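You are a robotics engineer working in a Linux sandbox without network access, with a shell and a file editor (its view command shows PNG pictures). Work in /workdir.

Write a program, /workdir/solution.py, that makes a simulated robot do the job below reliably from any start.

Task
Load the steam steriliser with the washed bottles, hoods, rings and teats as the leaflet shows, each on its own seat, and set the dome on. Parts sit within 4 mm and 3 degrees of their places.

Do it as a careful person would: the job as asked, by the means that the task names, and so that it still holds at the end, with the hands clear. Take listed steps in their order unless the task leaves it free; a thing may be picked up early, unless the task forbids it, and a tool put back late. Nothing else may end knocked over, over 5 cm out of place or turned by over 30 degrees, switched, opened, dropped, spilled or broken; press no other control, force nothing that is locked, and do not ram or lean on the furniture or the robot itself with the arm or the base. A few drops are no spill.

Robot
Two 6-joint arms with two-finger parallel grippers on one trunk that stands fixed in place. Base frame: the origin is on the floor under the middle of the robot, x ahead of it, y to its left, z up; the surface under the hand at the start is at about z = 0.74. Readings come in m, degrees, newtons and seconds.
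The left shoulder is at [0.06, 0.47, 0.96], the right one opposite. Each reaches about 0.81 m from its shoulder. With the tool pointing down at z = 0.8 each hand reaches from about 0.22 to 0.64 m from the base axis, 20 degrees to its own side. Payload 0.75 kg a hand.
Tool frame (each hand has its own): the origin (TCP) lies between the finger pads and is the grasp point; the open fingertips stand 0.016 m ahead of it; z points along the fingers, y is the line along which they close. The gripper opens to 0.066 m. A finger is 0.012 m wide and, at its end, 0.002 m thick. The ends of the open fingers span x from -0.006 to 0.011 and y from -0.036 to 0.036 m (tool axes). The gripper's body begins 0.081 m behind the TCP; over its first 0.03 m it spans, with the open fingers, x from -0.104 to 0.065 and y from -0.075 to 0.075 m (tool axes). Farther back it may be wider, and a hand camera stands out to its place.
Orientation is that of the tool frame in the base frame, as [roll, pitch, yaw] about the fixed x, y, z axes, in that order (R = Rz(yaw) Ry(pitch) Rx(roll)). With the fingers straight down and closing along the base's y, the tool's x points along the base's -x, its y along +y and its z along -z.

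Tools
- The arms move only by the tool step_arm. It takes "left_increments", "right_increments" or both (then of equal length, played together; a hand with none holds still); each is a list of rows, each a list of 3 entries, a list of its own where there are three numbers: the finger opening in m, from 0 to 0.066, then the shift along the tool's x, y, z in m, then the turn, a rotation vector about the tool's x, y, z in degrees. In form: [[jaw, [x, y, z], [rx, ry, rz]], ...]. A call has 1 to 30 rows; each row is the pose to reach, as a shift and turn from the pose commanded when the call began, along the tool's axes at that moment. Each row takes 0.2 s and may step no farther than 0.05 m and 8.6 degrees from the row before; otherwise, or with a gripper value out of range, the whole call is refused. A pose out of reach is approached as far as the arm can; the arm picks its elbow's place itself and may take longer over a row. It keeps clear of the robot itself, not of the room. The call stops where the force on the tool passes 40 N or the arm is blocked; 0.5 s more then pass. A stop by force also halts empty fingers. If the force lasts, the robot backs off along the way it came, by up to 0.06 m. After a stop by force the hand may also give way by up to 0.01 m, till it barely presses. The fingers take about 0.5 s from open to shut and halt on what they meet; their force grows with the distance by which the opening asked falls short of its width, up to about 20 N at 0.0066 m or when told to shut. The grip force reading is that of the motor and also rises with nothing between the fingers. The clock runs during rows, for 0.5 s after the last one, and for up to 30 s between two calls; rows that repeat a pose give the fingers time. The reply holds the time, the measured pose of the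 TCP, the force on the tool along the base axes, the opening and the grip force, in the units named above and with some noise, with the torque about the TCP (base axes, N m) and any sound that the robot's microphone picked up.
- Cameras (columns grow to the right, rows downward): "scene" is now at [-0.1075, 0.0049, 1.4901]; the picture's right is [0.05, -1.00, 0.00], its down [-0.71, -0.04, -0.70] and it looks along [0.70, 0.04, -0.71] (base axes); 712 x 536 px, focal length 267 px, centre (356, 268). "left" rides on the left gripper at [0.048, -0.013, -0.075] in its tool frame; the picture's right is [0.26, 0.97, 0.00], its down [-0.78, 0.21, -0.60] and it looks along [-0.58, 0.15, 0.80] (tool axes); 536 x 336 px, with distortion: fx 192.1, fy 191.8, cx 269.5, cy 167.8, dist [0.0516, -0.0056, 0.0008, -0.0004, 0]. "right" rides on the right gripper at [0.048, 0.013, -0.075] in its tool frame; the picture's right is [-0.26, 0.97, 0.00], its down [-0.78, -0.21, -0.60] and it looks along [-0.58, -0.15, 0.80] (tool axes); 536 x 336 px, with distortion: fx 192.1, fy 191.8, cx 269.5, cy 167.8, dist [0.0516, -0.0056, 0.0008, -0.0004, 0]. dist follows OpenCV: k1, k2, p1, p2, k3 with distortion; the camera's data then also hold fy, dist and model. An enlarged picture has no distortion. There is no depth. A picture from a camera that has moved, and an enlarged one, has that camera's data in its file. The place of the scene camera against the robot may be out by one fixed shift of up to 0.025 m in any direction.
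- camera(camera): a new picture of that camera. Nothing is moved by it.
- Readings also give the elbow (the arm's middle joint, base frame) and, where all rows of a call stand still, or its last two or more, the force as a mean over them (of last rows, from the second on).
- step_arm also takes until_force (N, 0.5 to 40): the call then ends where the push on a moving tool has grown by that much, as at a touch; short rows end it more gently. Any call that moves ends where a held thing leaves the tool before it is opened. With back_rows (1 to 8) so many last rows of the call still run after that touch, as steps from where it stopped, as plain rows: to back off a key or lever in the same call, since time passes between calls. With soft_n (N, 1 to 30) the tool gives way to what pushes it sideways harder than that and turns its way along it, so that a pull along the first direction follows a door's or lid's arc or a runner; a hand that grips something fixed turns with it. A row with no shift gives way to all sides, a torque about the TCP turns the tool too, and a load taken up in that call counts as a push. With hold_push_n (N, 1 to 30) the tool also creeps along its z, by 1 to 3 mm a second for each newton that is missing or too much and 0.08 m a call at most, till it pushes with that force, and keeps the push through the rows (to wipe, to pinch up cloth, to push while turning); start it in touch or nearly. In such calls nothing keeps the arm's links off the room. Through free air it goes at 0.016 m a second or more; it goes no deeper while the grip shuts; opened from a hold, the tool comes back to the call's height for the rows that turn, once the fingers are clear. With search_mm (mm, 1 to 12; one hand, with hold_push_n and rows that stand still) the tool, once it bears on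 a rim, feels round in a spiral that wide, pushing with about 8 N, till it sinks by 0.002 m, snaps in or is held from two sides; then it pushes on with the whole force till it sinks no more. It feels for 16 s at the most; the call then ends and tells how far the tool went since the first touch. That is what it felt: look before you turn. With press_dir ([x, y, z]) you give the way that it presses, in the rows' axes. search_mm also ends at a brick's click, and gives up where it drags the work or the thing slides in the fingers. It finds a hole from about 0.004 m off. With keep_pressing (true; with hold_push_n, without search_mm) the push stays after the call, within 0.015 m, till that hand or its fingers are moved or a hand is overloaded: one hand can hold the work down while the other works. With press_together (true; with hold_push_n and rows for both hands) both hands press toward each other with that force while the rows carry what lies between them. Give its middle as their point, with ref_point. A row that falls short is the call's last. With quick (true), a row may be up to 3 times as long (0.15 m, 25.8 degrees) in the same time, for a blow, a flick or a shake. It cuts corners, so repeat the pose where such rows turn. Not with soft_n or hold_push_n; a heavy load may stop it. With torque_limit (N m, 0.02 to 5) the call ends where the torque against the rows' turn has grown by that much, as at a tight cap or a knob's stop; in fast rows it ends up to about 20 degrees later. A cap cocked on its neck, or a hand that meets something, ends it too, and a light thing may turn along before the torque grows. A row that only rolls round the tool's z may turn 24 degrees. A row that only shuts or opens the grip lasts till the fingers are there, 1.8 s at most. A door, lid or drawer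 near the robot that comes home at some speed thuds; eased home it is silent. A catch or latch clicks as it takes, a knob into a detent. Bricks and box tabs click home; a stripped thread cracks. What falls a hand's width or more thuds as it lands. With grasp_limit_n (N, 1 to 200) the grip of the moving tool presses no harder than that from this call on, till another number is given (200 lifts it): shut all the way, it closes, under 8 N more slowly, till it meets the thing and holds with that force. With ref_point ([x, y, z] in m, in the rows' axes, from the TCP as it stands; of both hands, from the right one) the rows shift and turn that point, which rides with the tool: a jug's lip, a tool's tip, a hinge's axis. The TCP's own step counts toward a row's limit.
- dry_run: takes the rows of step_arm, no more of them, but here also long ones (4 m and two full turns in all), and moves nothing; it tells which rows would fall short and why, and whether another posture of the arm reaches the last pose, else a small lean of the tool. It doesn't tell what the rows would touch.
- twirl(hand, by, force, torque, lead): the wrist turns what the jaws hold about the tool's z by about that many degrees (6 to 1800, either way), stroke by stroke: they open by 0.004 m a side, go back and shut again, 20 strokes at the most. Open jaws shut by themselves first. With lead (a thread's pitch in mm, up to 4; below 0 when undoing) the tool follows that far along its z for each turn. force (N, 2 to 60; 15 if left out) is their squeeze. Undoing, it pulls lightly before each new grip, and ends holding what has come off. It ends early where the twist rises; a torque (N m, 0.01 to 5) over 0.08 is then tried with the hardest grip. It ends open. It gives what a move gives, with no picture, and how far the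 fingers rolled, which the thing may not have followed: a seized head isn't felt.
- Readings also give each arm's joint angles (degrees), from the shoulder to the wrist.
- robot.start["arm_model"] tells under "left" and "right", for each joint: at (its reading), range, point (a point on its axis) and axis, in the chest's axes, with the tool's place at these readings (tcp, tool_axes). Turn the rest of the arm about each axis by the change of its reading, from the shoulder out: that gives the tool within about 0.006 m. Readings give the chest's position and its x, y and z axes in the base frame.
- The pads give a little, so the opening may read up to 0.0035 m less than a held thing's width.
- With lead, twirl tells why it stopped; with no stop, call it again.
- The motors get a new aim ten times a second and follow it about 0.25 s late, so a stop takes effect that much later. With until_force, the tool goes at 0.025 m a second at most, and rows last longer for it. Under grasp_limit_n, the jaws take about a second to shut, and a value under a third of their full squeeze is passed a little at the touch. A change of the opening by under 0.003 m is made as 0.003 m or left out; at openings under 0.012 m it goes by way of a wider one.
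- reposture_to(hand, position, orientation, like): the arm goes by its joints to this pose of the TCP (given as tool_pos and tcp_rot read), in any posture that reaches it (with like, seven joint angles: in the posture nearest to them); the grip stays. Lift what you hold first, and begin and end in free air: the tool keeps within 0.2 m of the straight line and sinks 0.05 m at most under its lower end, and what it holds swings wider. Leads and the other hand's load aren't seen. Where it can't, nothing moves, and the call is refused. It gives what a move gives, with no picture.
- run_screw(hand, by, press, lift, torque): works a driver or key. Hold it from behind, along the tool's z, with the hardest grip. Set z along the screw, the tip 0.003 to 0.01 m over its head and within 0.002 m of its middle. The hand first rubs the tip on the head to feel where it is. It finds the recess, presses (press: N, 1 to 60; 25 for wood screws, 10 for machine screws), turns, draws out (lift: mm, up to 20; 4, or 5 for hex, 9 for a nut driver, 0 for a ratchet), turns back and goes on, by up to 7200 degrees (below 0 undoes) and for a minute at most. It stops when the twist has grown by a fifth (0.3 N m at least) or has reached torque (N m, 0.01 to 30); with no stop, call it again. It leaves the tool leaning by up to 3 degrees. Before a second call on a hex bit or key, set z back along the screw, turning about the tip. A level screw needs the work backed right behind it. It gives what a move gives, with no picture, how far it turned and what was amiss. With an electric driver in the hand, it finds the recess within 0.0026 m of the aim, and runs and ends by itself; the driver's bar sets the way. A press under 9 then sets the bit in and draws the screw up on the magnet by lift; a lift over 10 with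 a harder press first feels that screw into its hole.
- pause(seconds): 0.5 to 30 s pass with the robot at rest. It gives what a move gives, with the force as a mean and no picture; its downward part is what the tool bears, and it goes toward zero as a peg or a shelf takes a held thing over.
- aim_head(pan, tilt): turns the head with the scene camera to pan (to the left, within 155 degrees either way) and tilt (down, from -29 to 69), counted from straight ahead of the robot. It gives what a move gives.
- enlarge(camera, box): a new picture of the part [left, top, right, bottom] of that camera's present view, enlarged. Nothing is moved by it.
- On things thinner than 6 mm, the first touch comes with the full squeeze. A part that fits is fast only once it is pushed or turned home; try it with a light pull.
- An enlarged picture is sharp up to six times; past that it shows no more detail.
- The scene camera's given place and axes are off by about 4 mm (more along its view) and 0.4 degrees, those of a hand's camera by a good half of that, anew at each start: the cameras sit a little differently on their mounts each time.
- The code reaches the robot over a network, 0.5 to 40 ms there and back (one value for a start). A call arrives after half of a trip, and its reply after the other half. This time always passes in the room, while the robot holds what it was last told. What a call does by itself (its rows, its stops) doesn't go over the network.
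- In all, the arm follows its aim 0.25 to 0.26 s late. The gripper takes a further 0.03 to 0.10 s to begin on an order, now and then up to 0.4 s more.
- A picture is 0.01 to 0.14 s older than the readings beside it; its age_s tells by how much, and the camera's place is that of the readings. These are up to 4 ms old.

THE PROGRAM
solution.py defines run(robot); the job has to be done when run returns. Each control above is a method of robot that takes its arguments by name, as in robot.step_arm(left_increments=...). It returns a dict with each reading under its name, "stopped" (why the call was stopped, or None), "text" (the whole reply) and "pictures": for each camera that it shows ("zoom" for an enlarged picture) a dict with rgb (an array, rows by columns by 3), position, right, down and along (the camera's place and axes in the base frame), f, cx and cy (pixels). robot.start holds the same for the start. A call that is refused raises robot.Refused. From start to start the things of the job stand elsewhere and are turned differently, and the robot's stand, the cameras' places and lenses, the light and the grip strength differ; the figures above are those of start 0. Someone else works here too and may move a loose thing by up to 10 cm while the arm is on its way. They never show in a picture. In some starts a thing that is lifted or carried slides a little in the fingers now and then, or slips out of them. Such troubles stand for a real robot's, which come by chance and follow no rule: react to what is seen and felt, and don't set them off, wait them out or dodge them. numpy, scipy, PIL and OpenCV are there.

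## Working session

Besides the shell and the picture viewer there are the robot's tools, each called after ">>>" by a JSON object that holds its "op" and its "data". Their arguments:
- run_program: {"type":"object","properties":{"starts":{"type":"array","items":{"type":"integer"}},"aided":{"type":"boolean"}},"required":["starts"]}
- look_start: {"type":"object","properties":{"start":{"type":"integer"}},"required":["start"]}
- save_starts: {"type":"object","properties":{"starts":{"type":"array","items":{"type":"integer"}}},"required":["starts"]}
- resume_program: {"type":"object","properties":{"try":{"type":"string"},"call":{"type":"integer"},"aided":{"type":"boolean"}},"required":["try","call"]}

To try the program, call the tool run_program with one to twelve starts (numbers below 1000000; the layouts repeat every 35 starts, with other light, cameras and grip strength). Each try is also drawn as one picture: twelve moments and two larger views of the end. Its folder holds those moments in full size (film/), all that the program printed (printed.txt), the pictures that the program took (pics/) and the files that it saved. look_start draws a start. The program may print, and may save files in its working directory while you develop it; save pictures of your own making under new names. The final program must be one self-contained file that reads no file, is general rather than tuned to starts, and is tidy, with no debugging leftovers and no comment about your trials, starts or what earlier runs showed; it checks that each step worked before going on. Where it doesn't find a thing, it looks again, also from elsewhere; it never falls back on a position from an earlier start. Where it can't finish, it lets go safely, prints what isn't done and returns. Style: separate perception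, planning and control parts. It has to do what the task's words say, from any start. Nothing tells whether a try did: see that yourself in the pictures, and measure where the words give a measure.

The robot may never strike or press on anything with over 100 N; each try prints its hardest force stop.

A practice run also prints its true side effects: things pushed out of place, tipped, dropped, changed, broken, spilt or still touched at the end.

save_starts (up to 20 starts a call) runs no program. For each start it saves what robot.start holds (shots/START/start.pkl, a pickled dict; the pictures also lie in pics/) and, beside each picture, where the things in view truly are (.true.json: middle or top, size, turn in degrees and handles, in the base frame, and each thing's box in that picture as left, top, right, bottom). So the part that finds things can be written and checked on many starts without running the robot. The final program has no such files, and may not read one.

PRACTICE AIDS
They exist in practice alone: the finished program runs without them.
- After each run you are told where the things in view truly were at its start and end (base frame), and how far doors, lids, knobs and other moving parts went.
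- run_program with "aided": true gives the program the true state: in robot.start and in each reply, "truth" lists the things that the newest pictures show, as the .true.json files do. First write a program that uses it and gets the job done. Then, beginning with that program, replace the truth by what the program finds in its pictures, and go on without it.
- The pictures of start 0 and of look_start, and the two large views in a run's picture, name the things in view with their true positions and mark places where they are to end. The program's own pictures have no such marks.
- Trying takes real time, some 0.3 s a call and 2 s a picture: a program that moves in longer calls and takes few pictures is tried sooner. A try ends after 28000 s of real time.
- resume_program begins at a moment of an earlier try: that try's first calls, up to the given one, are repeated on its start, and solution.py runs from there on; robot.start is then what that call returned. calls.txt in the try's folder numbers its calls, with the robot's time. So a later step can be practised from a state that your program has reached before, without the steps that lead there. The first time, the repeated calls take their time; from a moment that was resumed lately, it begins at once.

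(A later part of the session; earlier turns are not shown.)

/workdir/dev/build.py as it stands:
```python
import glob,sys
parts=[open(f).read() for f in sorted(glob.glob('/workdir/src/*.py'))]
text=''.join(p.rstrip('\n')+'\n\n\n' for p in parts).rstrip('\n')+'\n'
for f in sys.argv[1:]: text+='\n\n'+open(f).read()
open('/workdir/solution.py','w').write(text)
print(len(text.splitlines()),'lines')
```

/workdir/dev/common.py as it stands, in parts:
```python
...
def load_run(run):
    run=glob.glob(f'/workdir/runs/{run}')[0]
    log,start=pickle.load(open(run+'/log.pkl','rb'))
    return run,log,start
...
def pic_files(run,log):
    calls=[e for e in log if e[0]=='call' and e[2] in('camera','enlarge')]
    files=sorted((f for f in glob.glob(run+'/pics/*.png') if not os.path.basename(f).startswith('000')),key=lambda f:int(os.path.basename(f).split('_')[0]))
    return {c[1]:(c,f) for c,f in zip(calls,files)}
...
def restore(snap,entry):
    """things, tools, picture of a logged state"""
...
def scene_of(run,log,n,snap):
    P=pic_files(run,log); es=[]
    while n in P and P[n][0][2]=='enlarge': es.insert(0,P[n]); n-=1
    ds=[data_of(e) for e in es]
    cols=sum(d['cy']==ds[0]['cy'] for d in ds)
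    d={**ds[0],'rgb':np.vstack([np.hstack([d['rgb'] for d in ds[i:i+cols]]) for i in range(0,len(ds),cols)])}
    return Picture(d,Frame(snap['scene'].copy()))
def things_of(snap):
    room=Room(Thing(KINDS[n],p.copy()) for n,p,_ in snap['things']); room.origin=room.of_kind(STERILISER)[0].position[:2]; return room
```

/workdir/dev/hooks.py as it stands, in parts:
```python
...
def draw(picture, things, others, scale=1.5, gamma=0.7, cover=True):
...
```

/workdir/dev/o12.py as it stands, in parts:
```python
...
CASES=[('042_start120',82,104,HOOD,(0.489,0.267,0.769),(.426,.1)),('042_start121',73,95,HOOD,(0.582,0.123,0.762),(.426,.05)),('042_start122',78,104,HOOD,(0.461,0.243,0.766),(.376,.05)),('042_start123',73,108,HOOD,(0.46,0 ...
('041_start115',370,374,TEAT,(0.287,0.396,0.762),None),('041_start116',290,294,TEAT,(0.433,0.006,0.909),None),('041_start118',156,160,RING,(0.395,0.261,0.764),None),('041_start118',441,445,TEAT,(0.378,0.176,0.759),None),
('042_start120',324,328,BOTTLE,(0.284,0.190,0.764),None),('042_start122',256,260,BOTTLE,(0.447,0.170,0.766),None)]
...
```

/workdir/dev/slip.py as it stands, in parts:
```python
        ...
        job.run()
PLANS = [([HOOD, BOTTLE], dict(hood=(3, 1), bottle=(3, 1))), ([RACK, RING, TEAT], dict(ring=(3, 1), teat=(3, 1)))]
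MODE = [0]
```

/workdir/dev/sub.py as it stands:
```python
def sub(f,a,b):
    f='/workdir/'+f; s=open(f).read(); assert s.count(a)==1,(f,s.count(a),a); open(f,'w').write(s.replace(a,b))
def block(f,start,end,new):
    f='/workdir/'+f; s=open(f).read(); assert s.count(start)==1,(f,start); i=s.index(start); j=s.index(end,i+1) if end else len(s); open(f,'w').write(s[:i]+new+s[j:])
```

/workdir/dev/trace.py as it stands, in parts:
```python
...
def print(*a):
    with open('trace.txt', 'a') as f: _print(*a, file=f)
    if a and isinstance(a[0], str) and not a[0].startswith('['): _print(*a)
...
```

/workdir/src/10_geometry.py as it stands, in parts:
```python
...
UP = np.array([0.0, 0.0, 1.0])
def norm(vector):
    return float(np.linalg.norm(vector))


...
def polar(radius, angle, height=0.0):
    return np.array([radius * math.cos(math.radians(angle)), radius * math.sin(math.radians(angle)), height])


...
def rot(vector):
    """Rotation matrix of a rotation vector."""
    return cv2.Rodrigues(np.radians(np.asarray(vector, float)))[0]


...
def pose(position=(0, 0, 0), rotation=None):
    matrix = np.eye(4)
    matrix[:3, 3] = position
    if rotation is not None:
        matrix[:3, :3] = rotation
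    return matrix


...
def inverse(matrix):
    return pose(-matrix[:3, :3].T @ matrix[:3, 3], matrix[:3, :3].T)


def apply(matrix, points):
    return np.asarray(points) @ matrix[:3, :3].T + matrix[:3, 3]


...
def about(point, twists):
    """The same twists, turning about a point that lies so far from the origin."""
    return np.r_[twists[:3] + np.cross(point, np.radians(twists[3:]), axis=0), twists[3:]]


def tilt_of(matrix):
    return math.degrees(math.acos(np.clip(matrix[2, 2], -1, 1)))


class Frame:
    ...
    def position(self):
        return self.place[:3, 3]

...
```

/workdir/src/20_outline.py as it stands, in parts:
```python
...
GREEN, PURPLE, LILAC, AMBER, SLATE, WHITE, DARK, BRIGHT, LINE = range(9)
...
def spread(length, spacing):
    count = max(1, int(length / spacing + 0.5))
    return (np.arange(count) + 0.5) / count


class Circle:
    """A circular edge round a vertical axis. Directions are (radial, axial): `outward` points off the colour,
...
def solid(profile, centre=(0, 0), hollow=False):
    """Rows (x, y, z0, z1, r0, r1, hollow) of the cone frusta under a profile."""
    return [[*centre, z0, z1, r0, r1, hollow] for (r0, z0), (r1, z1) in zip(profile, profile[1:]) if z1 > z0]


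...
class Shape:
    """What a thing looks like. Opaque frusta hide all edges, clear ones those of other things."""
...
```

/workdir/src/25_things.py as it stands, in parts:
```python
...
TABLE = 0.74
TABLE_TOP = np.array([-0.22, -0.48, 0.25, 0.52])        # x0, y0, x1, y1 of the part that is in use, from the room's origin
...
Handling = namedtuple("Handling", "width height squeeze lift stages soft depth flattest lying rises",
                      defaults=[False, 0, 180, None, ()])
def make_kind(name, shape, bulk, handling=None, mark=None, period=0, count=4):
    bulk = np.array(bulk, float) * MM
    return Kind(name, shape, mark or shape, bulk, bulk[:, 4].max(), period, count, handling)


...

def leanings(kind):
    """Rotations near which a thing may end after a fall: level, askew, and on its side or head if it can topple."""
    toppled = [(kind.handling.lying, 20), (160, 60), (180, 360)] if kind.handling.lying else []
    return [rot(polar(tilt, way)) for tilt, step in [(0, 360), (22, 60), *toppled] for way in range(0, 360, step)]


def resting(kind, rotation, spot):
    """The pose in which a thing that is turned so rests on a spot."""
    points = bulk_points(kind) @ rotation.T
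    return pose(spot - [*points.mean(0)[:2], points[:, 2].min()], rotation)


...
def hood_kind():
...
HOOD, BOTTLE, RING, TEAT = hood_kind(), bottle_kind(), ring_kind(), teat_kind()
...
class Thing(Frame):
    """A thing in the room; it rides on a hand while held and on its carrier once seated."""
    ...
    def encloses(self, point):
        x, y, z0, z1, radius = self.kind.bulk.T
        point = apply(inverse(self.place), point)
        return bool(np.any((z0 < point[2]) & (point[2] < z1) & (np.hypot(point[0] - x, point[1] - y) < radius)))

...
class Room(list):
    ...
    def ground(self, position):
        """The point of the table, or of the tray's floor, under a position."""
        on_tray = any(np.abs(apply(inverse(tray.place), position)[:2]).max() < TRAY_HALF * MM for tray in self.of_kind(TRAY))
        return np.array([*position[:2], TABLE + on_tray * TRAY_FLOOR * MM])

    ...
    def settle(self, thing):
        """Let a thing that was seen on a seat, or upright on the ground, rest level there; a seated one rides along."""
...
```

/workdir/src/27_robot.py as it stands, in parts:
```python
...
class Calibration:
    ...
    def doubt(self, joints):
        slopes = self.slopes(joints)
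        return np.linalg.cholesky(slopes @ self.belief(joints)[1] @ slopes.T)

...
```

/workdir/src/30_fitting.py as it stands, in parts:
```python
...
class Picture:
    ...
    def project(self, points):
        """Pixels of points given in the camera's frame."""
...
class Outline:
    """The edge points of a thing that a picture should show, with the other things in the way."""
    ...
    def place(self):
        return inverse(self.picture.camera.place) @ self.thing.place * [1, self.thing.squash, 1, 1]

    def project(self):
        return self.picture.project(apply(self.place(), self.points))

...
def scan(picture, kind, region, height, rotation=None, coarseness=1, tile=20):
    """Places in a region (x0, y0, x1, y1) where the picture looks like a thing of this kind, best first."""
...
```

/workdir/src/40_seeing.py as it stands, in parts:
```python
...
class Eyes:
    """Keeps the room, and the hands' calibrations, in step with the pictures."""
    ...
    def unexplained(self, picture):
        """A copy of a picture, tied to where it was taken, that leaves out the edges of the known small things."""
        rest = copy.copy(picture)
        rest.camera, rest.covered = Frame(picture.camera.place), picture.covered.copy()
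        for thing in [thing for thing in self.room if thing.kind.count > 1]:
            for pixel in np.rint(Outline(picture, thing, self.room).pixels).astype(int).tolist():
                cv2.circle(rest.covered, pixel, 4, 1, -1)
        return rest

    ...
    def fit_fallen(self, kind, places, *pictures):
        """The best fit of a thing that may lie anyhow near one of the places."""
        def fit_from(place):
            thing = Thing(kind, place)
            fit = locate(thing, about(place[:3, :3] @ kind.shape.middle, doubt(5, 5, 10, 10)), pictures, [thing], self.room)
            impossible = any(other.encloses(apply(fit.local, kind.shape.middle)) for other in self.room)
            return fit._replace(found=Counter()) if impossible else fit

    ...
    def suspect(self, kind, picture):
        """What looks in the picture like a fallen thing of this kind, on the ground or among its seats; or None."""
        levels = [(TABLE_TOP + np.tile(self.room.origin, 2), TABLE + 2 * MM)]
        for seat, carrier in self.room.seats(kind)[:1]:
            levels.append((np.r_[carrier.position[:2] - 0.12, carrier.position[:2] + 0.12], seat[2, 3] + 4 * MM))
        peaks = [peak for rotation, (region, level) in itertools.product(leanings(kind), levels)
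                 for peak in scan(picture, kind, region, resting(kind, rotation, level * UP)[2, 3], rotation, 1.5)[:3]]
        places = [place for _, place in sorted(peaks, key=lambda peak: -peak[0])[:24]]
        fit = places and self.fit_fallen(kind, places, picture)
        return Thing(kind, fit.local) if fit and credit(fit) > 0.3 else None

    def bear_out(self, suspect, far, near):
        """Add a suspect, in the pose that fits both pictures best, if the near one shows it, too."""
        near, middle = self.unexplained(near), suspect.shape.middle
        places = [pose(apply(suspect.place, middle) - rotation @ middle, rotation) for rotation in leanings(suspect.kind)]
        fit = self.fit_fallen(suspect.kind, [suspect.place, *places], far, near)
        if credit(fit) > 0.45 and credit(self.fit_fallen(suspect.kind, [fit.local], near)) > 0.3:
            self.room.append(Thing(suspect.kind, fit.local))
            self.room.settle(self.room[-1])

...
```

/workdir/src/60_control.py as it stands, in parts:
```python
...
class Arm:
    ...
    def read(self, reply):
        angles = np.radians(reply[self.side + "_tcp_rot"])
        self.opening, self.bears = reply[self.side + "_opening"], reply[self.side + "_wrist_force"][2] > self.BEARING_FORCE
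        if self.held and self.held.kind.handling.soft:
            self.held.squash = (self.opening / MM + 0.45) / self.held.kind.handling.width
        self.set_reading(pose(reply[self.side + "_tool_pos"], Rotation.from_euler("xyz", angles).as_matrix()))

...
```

View /workdir/pics/m1.png

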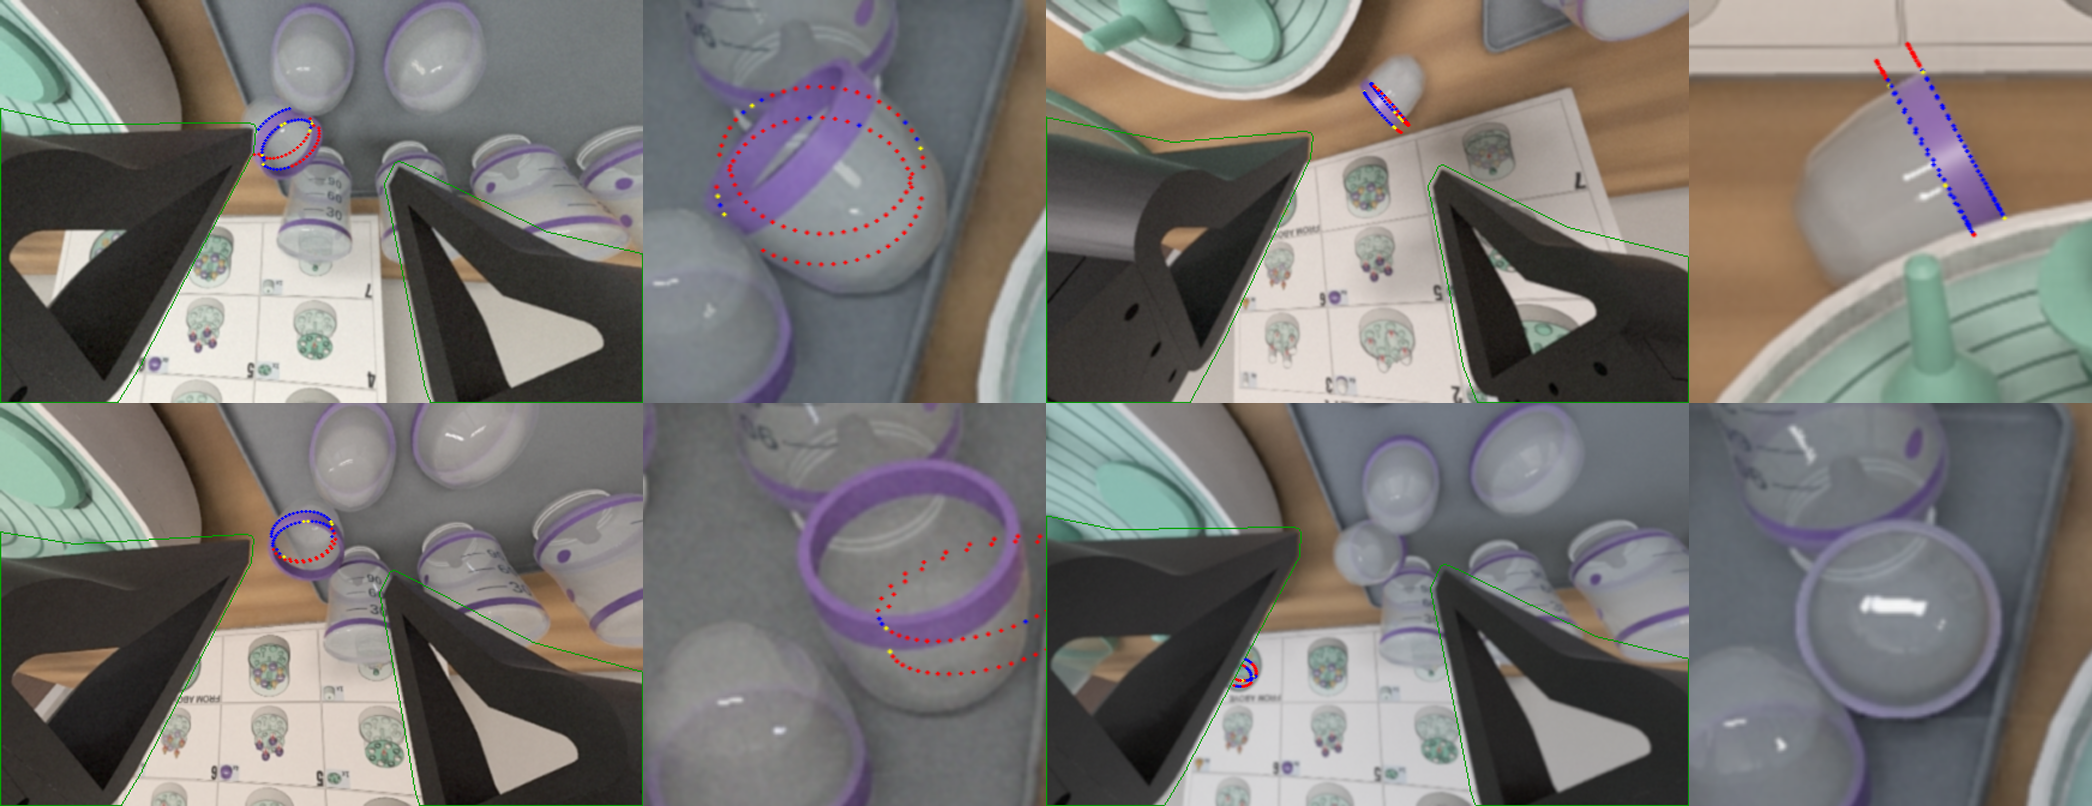

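```bash
cd /workdir && cat > dev/o13.py <<'E'
exec(open('/workdir/dev/o12.py').read().split('ims=[]')[0])
ims=[]
for name,ns,nn,kind,true,S in CASES[:4]:
    run,log,start=load_run(name); P=pic_files(run,log)
    snap=[e[3] for e in log if e[0]=='state' and e[1]==ns and e[2]=='survey'][0]; pic=scene_of(run,log,ns,snap); room=things_of(snap)
    for t in sorted(room,key=lambda t:t.kind.count): room.settle(t)
    E=Eyes.__new__(Eyes); E.room=room; far=E.unexplained(pic); off=np.r_[room.origin-S,0]
    near=restore([e[3] for e in log if e[0]=='state' and e[1]==nn][0],P[nn])[2]; un=E.unexplained(near)
    t0=time.time(); c=np.array(true)+off
    places=[pose(c-r@[0,0,.0235],r) for r in [rot(polar(t,w)) for t in range(20,180,25) for w in range(0,360,30)]]
    f=E.fit_fallen(kind,places,far,un); b=Thing(kind,f.local)
    print(name,((apply(b.place,[0,0,.0235])-c)*1000).round(0),'tilt %.0f'%tilt_of(b.place),f.found.values(),f.expected.values(),'rest',(resting(kind,b.place[:3,:3],room.ground(c))[2,3]-b.position[2])*1000,'%.0fs'%(time.time()-t0))
    c=pic.project(apply(inverse(pic.camera.place),c)).astype(int); sh=[b]
    ims.append(np.hstack([draw(near,sh,room,1.2),cv2.resize(draw(pic,sh,room,2)[2*c[1]-150:2*c[1]+150,2*c[0]-150:2*c[0]+150],(403,403))]))
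cv2.imwrite('pics/m1.png',np.vstack([np.hstack(ims[:2]),np.hstack(ims[2:4])]))
E
timeout 570 python3 dev/o13.py
```

```text
042_start120 [ 3.  1. -1.] tilt 137 dict_values([108]) dict_values([142]) rest 6.417859952618565 5s
042_start121 [-1.  1.  0.] tilt 106 dict_values([109]) dict_values([131]) rest 4.98785822726977 5s
042_start122 [ -1. -19.   2.] tilt 180 dict_values([118]) dict_values([169]) rest -0.2800958600290837 5s
042_start123 [-3. -8.  4.] tilt 41 dict_values([38]) dict_values([58]) rest 7.368344110885272 5s
```

View /workdir/pics/m1.png

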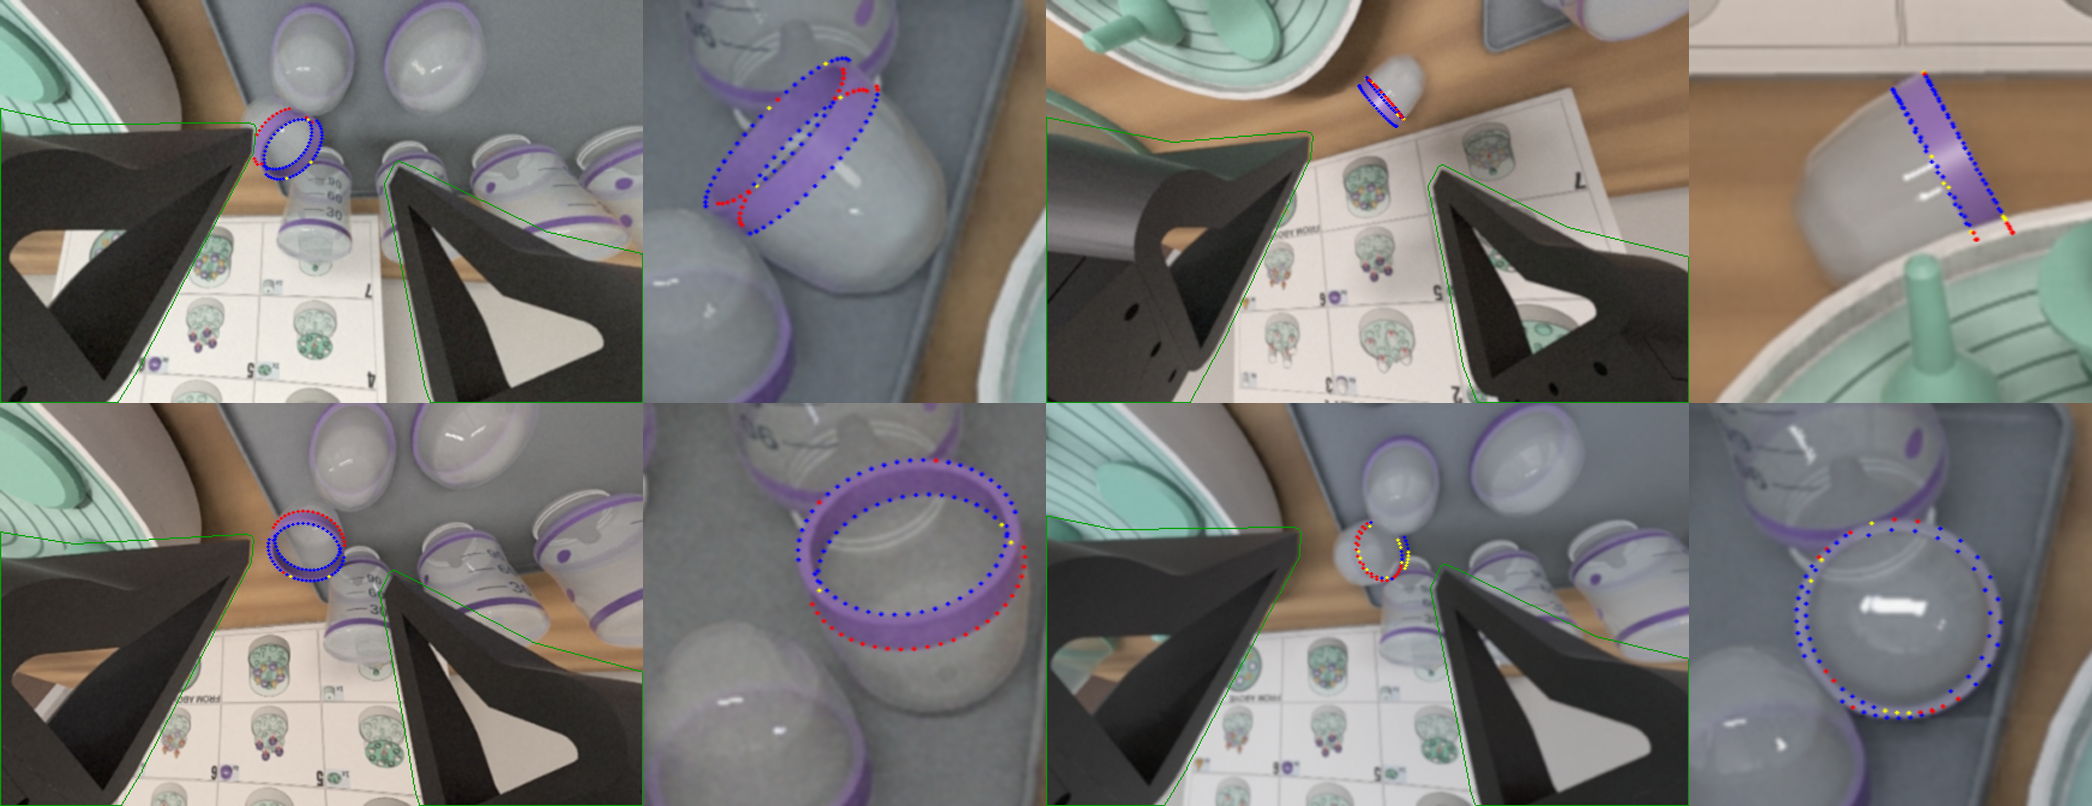

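```bash
cd /workdir && cat > /tmp/e3.py <<'E'
exec(open('/workdir/dev/sub.py').read())
block('src/25_things.py','def hood_kind','def bottle_kind','''def hood_kind():
    near, far, above, below = (1, 0), (-1, 0.01), (0, 1), (0, -1)
    band = [Circle(radius, height, PURPLE, outward, faces=faces) for radius, height, outward, *faces in (
        (24.7, 0, (1, -1), near, above), (24.7, 8.8, (-1, 1), near, above), (24.7, 0, (1, -1), far, below),
        (22.1, 0, (-1, -1), near, below), (22.1, 8.8, (-1, 1), far, below), (24.7, 8.8, (1, 1), near, below))]
    faint = [Circle(24.7, 8.8, LILAC, (1, 1), 6, [far, above]), Circle(22.1, 8.8, LILAC, (-1, 0), 6, [far, above])]
    shape = Shape(band + faint, clear=solid([(24.7, 0), (23.5, 30), (14, 47)]))
    return make_kind("hood", shape, [(0, 0, 0, 36, 25), (0, 0, 36, 47, 20)],
                     Handling(49, 22, 10, 9, [(11, 1.5), (1.5, 2.3)], lying=100), Shape(band))


''')
block('src/25_things.py','def leanings','def resting','''def leanings(kind, step=22):
    """Rotations, a step apart, near which a thing may end after a fall: level, askew, or anyhow if it can topple."""
    return [rot(polar(tilt, way)) for tilt in range(0, 180 if kind.handling.lying else 2 * step, step)
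            for way in 360 * spread(360 * math.sin(math.radians(tilt)), step)]


''')
E
python3 /tmp/e3.py; time timeout 570 python3 dev/o12.py
```

```text
042_start120 hood far [  98. -181.    7.] tilt 47 37/48 | near [ 3.  1. -0.] tilt 137 69/73 | borne None
042_start121 hood far [4. 5. 7.] tilt 105 33/50 | near [ -72. -211.   13.] tilt 49 22/25 | borne [-1.  2.  1.] tilt 104 41/48
042_start122 hood far [ -0. -19.   1.] tilt 180 81/85 | near [ -1. -20.   1.] tilt 180 84/87 | borne [ -1. -19.   2.] tilt 180 86/88
042_start123 hood far [  76. -173.    8.] tilt 49 31/48 | near [ 56. -82.   9.] tilt 146 24/48 | borne None
041_start115 teat far [-0. -0.  1.] tilt 110 72/80 | near [0. 0. 0.] tilt 111 92/104 | borne [0. 0. 0.] tilt 110 91/103
041_start116 teat far [-13.  -0.  14.] tilt 103 49/62 | near [ 202.  208. -148.] tilt 110 41/103 | borne [ 1.  1. -1.] tilt 21 78/85
041_start118 ring far [-6. -4.  8.] tilt 157 43/61 | near [-2.  6. -2.] tilt 128 47/53 | borne [-2.  5. -2.] tilt 131 47/53
041_start118 teat far [-9. -3. 13.] tilt 126 63/102 | near [-2.  1.  1.] tilt 118 65/88 | borne [ 1.  1. -3.] tilt 101 67/89
042_start120 bottle far [-1. -0.  2.] tilt 86 90/108 | near [-2.  1.  2.] tilt 87 77/100 | borne [-0.  0.  0.] tilt 86 78/99
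042_start122 bottle far [-3. -1.  2.] tilt 89 56/67 | near [ 96. -52.  -0.] tilt 86 61/100 | borne [-0. -0. -0.] tilt 89 75/99
real	4m3.216s
user	4m4.812s
sys	0m2.631s
```

```bash
cd /workdir && cat > /tmp/e4.py <<'E'
exec(open('/workdir/dev/sub.py').read())
block('src/25_things.py','def leanings','def resting','''def leanings(kind):
    """Rotations near which a thing may end after a fall: level, askew, and on its side or head if it can topple."""
    toppled = [(45, 45), (kind.handling.lying, 20), (135, 36), (160, 60), (180, 360)] if kind.handling.lying else []
    return [rot(polar(tilt, way)) for tilt, step in [(0, 360), (22, 60), *toppled] for way in range(0, 360, step)]


''')
sub('src/40_seeing.py','''that leaves out the edges of the known small things."""''','''that leaves out the main edges of the known things."""''')
sub('src/40_seeing.py','''        for thing in [thing for thing in self.room if thing.kind.count > 1]:
            for pixel in np.rint(Outline(picture, thing, self.room).pixels).astype(int).tolist():
                cv2.circle(rest.covered, pixel, 4, 1, -1)
''','''        for thing in self.room:
            marks = Thing(thing.kind, thing.place, shape=thing.kind.mark if thing.kind.count == 1 else None)
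            outline = Outline(picture, marks, [other for other in self.room if other is not thing])
            for pixel in np.rint(outline.pixels).astype(int).tolist():
                cv2.circle(rest.covered, pixel, 4, 1, -1)
''')
sub('src/40_seeing.py','-peak[0])[:24]]','-peak[0])[:36]]')
E
python3 /tmp/e4.py; (timeout 570 python3 dev/o12.py 0 1 2 3 4 > /tmp/a.txt & timeout 570 python3 dev/o12.py 5 6 7 8 9 > /tmp/b.txt; wait); cat /tmp/a.txt /tmp/b.txt
```

```text
042_start120 hood far [29. 34.  6.] tilt 43 29/38 | near [25. 14.  1.] tilt 110 44/56 | borne None
042_start121 hood far [-1.  3.  7.] tilt 105 31/41 | near [-2.  3.  8.] tilt 106 40/48 | borne [-0.  2.  2.] tilt 106 42/48
042_start122 hood far [26. -9.  7.] tilt 95 83/85 | near [ -1. -19.   1.] tilt 180 77/80 | borne [ -1. -19.   2.] tilt 180 76/80
042_start123 hood far [-5. -4.  4.] tilt 132 48/74 | near [ 164. -248.    3.] tilt 134 26/37 | borne [-2. -8.  6.] tilt 35 13/17
041_start115 teat far [-0. -1.  2.] tilt 110 72/80 | near [ 1.  0. -0.] tilt 111 91/103 | borne [0. 0. 0.] tilt 110 91/103
041_start116 teat far [-14.  -0.  15.] tilt 102 54/68 | near [ 2. -2. -2.] tilt 18 68/76 | borne [-0. -0.  0.] tilt 15 68/76
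041_start118 ring far [-4. -2.  5.] tilt 158 42/60 | near [ 45. -96. 171.] tilt 100 10/19 | borne [ 0. -0. -1.] tilt 159 29/34
041_start118 teat far [-3. -1.  4.] tilt 111 66/90 | near [-2.  1.  1.] tilt 117 66/88 | borne [-0.  0.  0.] tilt 111 68/90
042_start120 bottle far [-2. -0.  2.] tilt 86 90/104 | near [ 1. -1. -1.] tilt 85 74/87 | borne [-0.  0.  0.] tilt 86 72/87
042_start122 bottle far [-4. -1.  4.] tilt 89 53/60 | near [-2.  1.  2.] tilt 90 74/98 | borne [-0. -0. -0.] tilt 89 74/94
```

```bash
cd /workdir && cat > /tmp/e5.py <<'E'
exec(open('/workdir/dev/sub.py').read())
sub('src/40_seeing.py','about(place[:3, :3] @ kind.shape.middle, doubt(5, 5, 10, 10))','about(place[:3, :3] @ kind.mark.middle, doubt(5, 5, 10, 10))')
sub('src/40_seeing.py','self.unexplained(near), suspect.shape.middle','self.unexplained(near), suspect.kind.mark.middle')
E
python3 /tmp/e5.py; (timeout 570 python3 dev/o12.py 0 1 > /tmp/a.txt & timeout 570 python3 dev/o12.py 2 3 > /tmp/b.txt; wait); cat /tmp/a.txt /tmp/b.txt
```

```text
042_start120 hood far [17. 36.  3.] tilt 51 23/30 | near [25. 14.  0.] tilt 110 45/57 | borne None
042_start121 hood far [-2.  2.  6.] tilt 105 34/39 | near [-2.  3.  7.] tilt 106 41/48 | borne [-2.  1.  1.] tilt 106 42/50
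042_start122 hood far [ -2. -20.   3.] tilt 180 80/82 | near [ -1. -20.   1.] tilt 180 76/79 | borne [ -1. -19.   2.] tilt 180 78/80
042_start123 hood far [-5. -4.  4.] tilt 133 47/72 | near [ 30. -60.  73.] tilt 34 24/73 | borne [ 0. -1. -5.] tilt 139 25/53
```

```bash
cd /workdir && cat > dev/o14.py <<'E'
exec(open('/workdir/dev/o12.py').read().split('ims=[]')[0])
for name,ns,nn,kind,true,S in CASES:
    run,log,start=load_run(name); P=pic_files(run,log)
    snap=[e[3] for e in log if e[0]=='state' and e[1]==ns and e[2]=='survey'][0]; pic=scene_of(run,log,ns,snap); room=things_of(snap)
    for t in sorted(room,key=lambda t:t.kind.count): room.settle(t)
    E=Eyes.__new__(Eyes); E.room=room; far=E.unexplained(pic); off=np.r_[room.origin-S,0]
    near=restore([e[3] for e in log if e[0]=='state' and e[1]==nn][0],P[nn])[2]; un=E.unexplained(near)
    c=np.array(true)+off
    places=[pose(c-r@[0,0,.0235],r) for r in [rot(polar(t,w)) for t in range(20,180,25) for w in range(0,360,30)]]
    f=E.fit_fallen(kind,places,far,un); b=Thing(kind,f.local)
    print(name,((apply(b.place,[0,0,.0235])-c)*1000).round(0),'tilt %.0f'%tilt_of(b.place),f.found.values(),f.expected.values(),'axis',b.place[:3,2],'inside',[t.kind.name for t in room if t.encloses(apply(b.place,kind.shape.middle))])
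    for p in (far,un):
        f=E.fit_fallen(kind,[b.place],p); print('  alone',f.found.values(),f.expected.values())
        region=TABLE_TOP+np.tile(room.origin,2)
        pk=[(s,norm(apply(q,kind.mark.middle)-apply(b.place,kind.mark.middle))*1000,np.degrees(np.arccos(np.clip(q[:3,2]@b.place[:3,2],-1,1)))) for r in leanings(kind) for s,q in scan(p,kind,region,resting(kind,r,(TABLE+.002)*UP)[2,3],r,1.5)[:3]]
        pk.sort(reverse=True); print('  ',[(i,round(s,2),round(d),round(a)) for i,(s,d,a) in enumerate(pk) if d<25 and a<35][:6], 'top',round(pk[0][0],2),round(pk[min(36,len(pk)-1)][0],2))
E
python3 dev/o14.py 0 3
```

```text
042_start120 [ 3.  1. -1.] tilt 137 dict_values([111]) dict_values([132]) axis [-0.145  -0.6621 -0.7352] inside []
  alone dict_values([52]) dict_values([70])
   [(36, 0.43, 5, 9), (41, 0.41, 21, 16)] top 0.72 0.43
  alone dict_values([57]) dict_values([62])
   [(51, 0.44, 11, 23), (67, 0.41, 5, 9), (122, 0.34, 8, 33)] top 0.78 0.48
042_start123 [-6. -9.  2.] tilt 51 dict_values([29]) dict_values([41]) axis [-0.5319 -0.5657  0.6301] inside []
  alone dict_values([21]) dict_values([30])
   [(16, 0.52, 10, 32), (82, 0.38, 2, 30), (136, 0.3, 9, 35), (141, 0.28, 6, 6)] top 0.7 0.45
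  alone dict_values([14]) dict_values([14])
   [(6, 0.49, 6, 6), (36, 0.39, 10, 32), (41, 0.38, 4, 30)] top 0.61 0.39
```

```bash
cd /workdir && sed -i 's/-peak\[0\])\[:36\]\]/-peak[0])[:80]]/' src/40_seeing.py && grep -n "\[:80\]" src/40_seeing.py | cut -c1-120; (timeout 570 python3 dev/o12.py 0 1 4 5 6 > /tmp/a.txt & timeout 570 python3 dev/o12.py 2 3 7 8 9 > /tmp/b.txt; wait); cat /tmp/a.txt /tmp/b.txt
```

```text
229:        places = [place for _, place in sorted(peaks, key=lambda peak: -peak[0])[:80]]
042_start120 hood far [ 1. -0.  2.] tilt 137 50/68 | near [ 3.  1. -0.] tilt 137 55/59 | borne [ 3.  1. -1.] tilt 137 57/62
042_start121 hood far [-2.  2.  6.] tilt 105 34/39 | near [-2.  3.  7.] tilt 106 41/48 | borne [-2.  1.  1.] tilt 106 42/50
041_start115 teat far [-0. -1.  2.] tilt 110 72/80 | near [-1.  0.  2.] tilt 111 91/103 | borne [0. 0. 0.] tilt 110 91/103
041_start116 teat far [-14.  -0.  15.] tilt 102 54/68 | near [ 2. -2. -2.] tilt 18 68/76 | borne [-0. -0.  0.] tilt 15 68/76
041_start118 ring far [-4. -2.  5.] tilt 158 42/60 | near [ 1.  1. -0.] tilt 169 27/32 | borne [ 0. -0. -1.] tilt 159 29/34
042_start122 hood far [ -2. -20.   3.] tilt 180 80/82 | near [ -1. -20.   1.] tilt 180 76/79 | borne [ -1. -19.   2.] tilt 180 78/80
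042_start123 hood far [-5. -4.  4.] tilt 133 47/72 | near [  64. -136.    2.] tilt 146 18/37 | borne [ 0. -1. -5.] tilt 139 25/53
041_start118 teat far [-3. -1.  4.] tilt 111 66/90 | near [-2.  1.  1.] tilt 117 66/88 | borne [-0.  0.  0.] tilt 111 68/90
042_start120 bottle far [-2. -0.  2.] tilt 86 90/104 | near [ 1. -1. -1.] tilt 85 74/87 | borne [-0.  0.  0.] tilt 86 72/87
042_start122 bottle far [-4. -1.  4.] tilt 89 53/60 | near [-2.  1.  2.] tilt 90 74/98 | borne [-0. -0. -0.] tilt 89 74/94
```

```bash
cd /workdir && cp -r src old/src_ctx13b && python3 - <<'E'
s=open('dev/slip.py').read()
s=s.replace("dict(ring=(3, 1), teat=(3, 1)))]","dict(ring=(3, 1), teat=(3, 1))), ([HOOD], dict(hood=(4, 3, 2, 1)))]").replace("MODE = [0]","MODE = [2]")
open('dev/slip.py','w').write(s)
E
python3 dev/build.py dev/hooks.py dev/trace.py dev/slip.py
```

```text
2165 lines
```

>>> {"op": "run_program", "data": {"starts": [125,128,129,130]}}

```text
start 125: the program ran to its end; ended at 372 s after 231 calls; force stops 0; side effects: none; picture: runs/045_start125/film.png
truly, at the start (base frame, m): steam steriliser middle [0.476, 0.05, 0.832], turned -90.0 degrees; purple washed hood middle [0.511, 0.466, 0.767], turned -90.0 degrees; purple washed ring middle [0.437, 0.466, 0.754], turned -90.0 degrees; purple washed bottle middle [0.593, 0.392, 0.79], turned 90.0 degrees; amber teat middle [0.369, 0.466, 0.765], turned -90.0 degrees; purple washed hood middle [0.511, 0.392, 0.767], turned -90.0 degrees; purple washed ring middle [0.437, 0.392, 0.754], turned -90.0 degrees; amber teat middle [0.369, 0.392, 0.765], turned -90.0 degrees; purple washed bottle middle [0.593, 0.466, 0.79], turned 90.0 degrees; purple washed bottle middle [0.593, 0.318, 0.79],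 turned 90.0 degrees; purple washed hood middle [0.511, 0.318, 0.767], turned -90.0 degrees; purple washed ring middle [0.437, 0.318, 0.754], turned -90.0 degrees; upper rack middle [0.396, -0.185, 0.762], turned -90.0 degrees; amber teat middle [0.369, 0.318, 0.765], turned -90.0 degrees; purple washed bottle middle [0.593, 0.244, 0.79], turned 90.0 degrees; purple washed hood middle [0.511, 0.244, 0.767], turned -90.0 degrees
truly, at the end (base frame, m): steam steriliser middle [0.477, 0.05, 0.832], turned -91.0 degrees; purple washed hood middle [0.55, 0.049, 0.823], turned -79.0 degrees; purple washed ring middle [0.437, 0.466, 0.754], turned -90.0 degrees; purple washed bottle middle [0.593, 0.392, 0.79], turned 90.0 degrees; amber teat middle [0.369, 0.466, 0.765], turned -90.0 degrees; purple washed hood middle [0.465, 0.264, 0.767], turned 22.0 degrees; purple washed ring middle [0.437, 0.392, 0.754], turned -90.0 degrees; amber teat middle [0.369, 0.392, 0.765], turned -90.0 degrees; purple washed bottle middle [0.593, 0.466, 0.79], turned 90.0 degrees; purple washed bottle middle [0.593, 0.318, 0.79], turned 90.0 degrees; purple washed hood middle [0.477, -0.02, 0.823], turned -22.0 degrees; purple washed ring middle [0.437, 0.318, 0.754], turned -90.0 degrees; upper rack middle [0.396, -0.185, 0.762], turned -90.0 degrees; amber teat middle [0.369, 0.318, 0.765], turned -90.0 degrees; purple washed bottle middle [0.593, 0.244, 0.79], turned 90.0 degrees; purple washed hood middle [0.515, 0.231, 0.767], turned -88.0 degrees
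Setback: the hood is not seen in the hand.
Setback: the hood is not seen in the hand.
Setback: a loose thing is not seen where it was, and may be in the way.
Setback: the hood is not seen to sit where it was put.
Setback: the hood is not where it was.
Setback: the hood is not where it was.
Setback: the hood is not where it was.
Setback: the hood is not where it was.
Setback: the hood is not where it was.
Not done: 2 x hood
END [231 372s] real 395

start 128: the program ran to its end; ended at 383 s after 222 calls; force stops 0; side effects: none; picture: runs/045_start128/film.png
truly, at the start (base frame, m): steam steriliser middle [0.372, 0.1, 0.832], turned -90.0 degrees; purple washed hood middle [0.411, 0.516, 0.767], turned -90.0 degrees; purple washed ring middle [0.337, 0.516, 0.754], turned -90.0 degrees; purple washed bottle middle [0.493, 0.442, 0.79], turned 90.0 degrees; amber teat middle [0.269, 0.516, 0.765], turned -90.0 degrees; purple washed hood middle [0.411, 0.442, 0.767], turned -90.0 degrees; purple washed ring middle [0.337, 0.442, 0.754], turned -90.0 degrees; amber teat middle [0.269, 0.442, 0.765], turned -90.0 degrees; purple washed bottle middle [0.493, 0.516, 0.79], turned 90.0 degrees; purple washed bottle middle [0.493, 0.368, 0.79], turned 90.0 degrees; purple washed hood middle [0.411, 0.368, 0.767], turned -90.0 degrees; purple washed ring middle [0.337, 0.368, 0.754], turned -90.0 degrees; upper rack middle [0.288, -0.123, 0.762], turned -91.0 degrees; amber teat middle [0.269, 0.368, 0.765], turned -90.0 degrees; purple washed bottle middle [0.493, 0.294, 0.79], turned 90.0 degrees; purple washed hood middle [0.411, 0.294, 0.767], turned -90.0 degrees
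truly, at the end (base frame, m): steam steriliser middle [0.372, 0.1, 0.832], turned -90.0 degrees; purple washed hood middle [0.382, 0.07, 0.827], turned -30.0 degrees; purple washed ring middle [0.337, 0.516, 0.754], turned -90.0 degrees; purple washed bottle middle [0.493, 0.442, 0.79], turned 90.0 degrees; amber teat middle [0.269, 0.516, 0.765], turned -90.0 degrees; purple washed hood middle [0.409, 0.48, 0.767], turned 158.0 degrees; purple washed ring middle [0.337, 0.442, 0.754], turned -90.0 degrees; amber teat middle [0.269, 0.442, 0.765], turned -90.0 degrees; purple washed bottle middle [0.493, 0.516, 0.79], turned 90.0 degrees; purple washed bottle middle [0.493, 0.368, 0.79], turned 90.0 degrees; purple washed hood middle [0.411, 0.368, 0.767], turned -90.0 degrees; purple washed ring middle [0.337, 0.368, 0.754], turned -90.0 degrees; upper rack middle [0.288, -0.123, 0.762], turned -91.0 degrees; amber teat middle [0.269, 0.368, 0.765], turned -90.0 degrees; purple washed bottle middle [0.493, 0.294, 0.79], turned 90.0 degrees; purple washed hood middle [0.411, 0.294, 0.767], turned -90.0 degrees
Setback: the hood is not seen in the hand.
Setback: the hood is not seen in the hand.
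Setback: the hood is not seen in the hand.
Setback: the hood is not seen to sit where it was put.
Setback: the hood is not seen to sit where it was put.
Not done: 4 x hood
END [222 383s] real 487

start 129: the program ran to its end; ended at 253 s after 168 calls; force stops 0; side effects: none; picture: runs/045_start129/film.png
truly, at the start (base frame, m): steam steriliser middle [0.376, 0.15, 0.832], turned -90.0 degrees; purple washed hood middle [0.411, 0.566, 0.767], turned -90.0 degrees; purple washed ring middle [0.337, 0.566, 0.754], turned -90.0 degrees; purple washed bottle middle [0.493, 0.492, 0.79], turned 90.0 degrees; amber teat middle [0.269, 0.566, 0.765], turned -90.0 degrees; purple washed hood middle [0.411, 0.492, 0.767], turned -90.0 degrees; purple washed ring middle [0.337, 0.492, 0.754], turned -90.0 degrees; amber teat middle [0.269, 0.492, 0.765], turned -90.0 degrees; purple washed bottle middle [0.493, 0.566, 0.79], turned 90.0 degrees; purple washed bottle middle [0.493, 0.418, 0.79], turned 90.0 degrees; purple washed hood middle [0.411, 0.418, 0.767], turned -90.0 degrees; purple washed ring middle [0.337, 0.418, 0.754], turned -90.0 degrees; upper rack middle [0.285, -0.093, 0.762], turned -93.0 degrees; amber teat middle [0.269, 0.418, 0.765], turned -90.0 degrees; purple washed bottle middle [0.493, 0.344, 0.79], turned 90.0 degrees; purple washed hood middle [0.411, 0.344, 0.767], turned -90.0 degrees
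truly, at the end (base frame, m): steam steriliser middle [0.376, 0.15, 0.832], turned -90.0 degrees; purple washed hood middle [0.452, 0.373, 0.767], turned -129.0 degrees; purple washed ring middle [0.337, 0.566, 0.754], turned -90.0 degrees; purple washed bottle middle [0.493, 0.492, 0.79], turned 90.0 degrees; amber teat middle [0.269, 0.566, 0.765], turned -90.0 degrees; purple washed hood middle [0.448, 0.15, 0.823], turned 156.0 degrees; purple washed ring middle [0.337, 0.492, 0.754], turned -90.0 degrees; amber teat middle [0.269, 0.492, 0.765], turned -90.0 degrees; purple washed bottle middle [0.493, 0.566, 0.79], turned 90.0 degrees; purple washed bottle middle [0.494, 0.418, 0.79], turned 92.0 degrees; purple washed hood middle [0.376, 0.079, 0.823], turned 32.0 degrees; purple washed ring middle [0.337, 0.418, 0.754], turned -90.0 degrees; upper rack middle [0.285, -0.093, 0.762], turned -93.0 degrees; amber teat middle [0.269, 0.418, 0.765], turned -90.0 degrees; purple washed bottle middle [0.494, 0.343, 0.79], turned 92.0 degrees; purple washed hood middle [0.375, 0.221, 0.823], turned 134.0 degrees
Setback: the hood is not seen in the hand.
Setback: there is no way to bring a hood to its seat.
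Setback: there is no way to bring a hood to its seat.
Setback: there is no way to bring a hood to its seat.
Setback: there is no way to bring a hood to its seat.
Setback: there is no way to bring a hood to its seat.
Not done: 1 x hood
END [168 244s] real 317

start 130: the program ran to its end; ended at 276 s after 139 calls; force stops 0; side effects: none; picture: runs/045_start130/film.png
truly, at the start (base frame, m): steam steriliser middle [0.426, 0.1, 0.832], turned -90.0 degrees; purple washed hood middle [0.459, 0.503, 0.767], turned -90.0 degrees; purple washed ring middle [0.378, 0.525, 0.754], turned -1.0 degrees; purple washed bottle middle [0.541, 0.429, 0.79], turned 90.0 degrees; amber teat middle [0.317, 0.503, 0.765], turned -90.0 degrees; purple washed hood middle [0.459, 0.429, 0.767], turned -90.0 degrees; purple washed ring middle [0.385, 0.429, 0.754], turned -90.0 degrees; amber teat middle [0.317, 0.429, 0.765], turned -90.0 degrees; purple washed bottle middle [0.541, 0.503, 0.79], turned 90.0 degrees; purple washed bottle middle [0.541, 0.355, 0.79], turned 90.0 degrees; purple washed hood middle [0.459, 0.355, 0.767], turned -90.0 degrees; purple washed ring middle [0.385, 0.355, 0.754], turned -90.0 degrees; upper rack middle [0.346, -0.135, 0.762], turned -90.0 degrees; amber teat middle [0.317, 0.355, 0.765], turned -90.0 degrees; purple washed bottle middle [0.541, 0.281, 0.79], turned 90.0 degrees; purple washed hood middle [0.459, 0.281, 0.767], turned -90.0 degrees
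truly, at the end (base frame, m): steam steriliser middle [0.426, 0.1, 0.832], turned -90.0 degrees; purple washed hood middle [0.465, 0.115, 0.823], turned -31.0 degrees; purple washed ring middle [0.378, 0.525, 0.754], turned -1.0 degrees; purple washed bottle middle [0.541, 0.429, 0.79], turned 90.0 degrees; amber teat middle [0.317, 0.503, 0.765], turned -90.0 degrees; purple washed hood middle [0.459, 0.429, 0.767], turned -90.0 degrees; purple washed ring middle [0.385, 0.429, 0.754], turned -90.0 degrees; amber teat middle [0.317, 0.429, 0.765], turned -90.0 degrees; purple washed bottle middle [0.541, 0.503, 0.79], turned 90.0 degrees; purple washed bottle middle [0.541, 0.355, 0.79], turned 90.0 degrees; purple washed hood middle [0.459, 0.355, 0.767], turned -90.0 degrees; purple washed ring middle [0.385, 0.355, 0.754], turned -90.0 degrees; upper rack middle [0.346, -0.135, 0.762], turned -90.0 degrees; amber teat middle [0.317, 0.355, 0.765], turned -90.0 degrees; purple washed bottle middle [0.541, 0.281, 0.79], turned 90.0 degrees; purple washed hood middle [0.459, 0.281, 0.767], turned -90.0 degrees
Setback: the hood is not seen in the hand.
Setback: the hood is not seen in the hand.
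Setback: the hood is not where it was.
Setback: the hood is not where it was.
Setback: the hood is not where it was.
Not done: 4 x hood
END [139 276s] real 310
```

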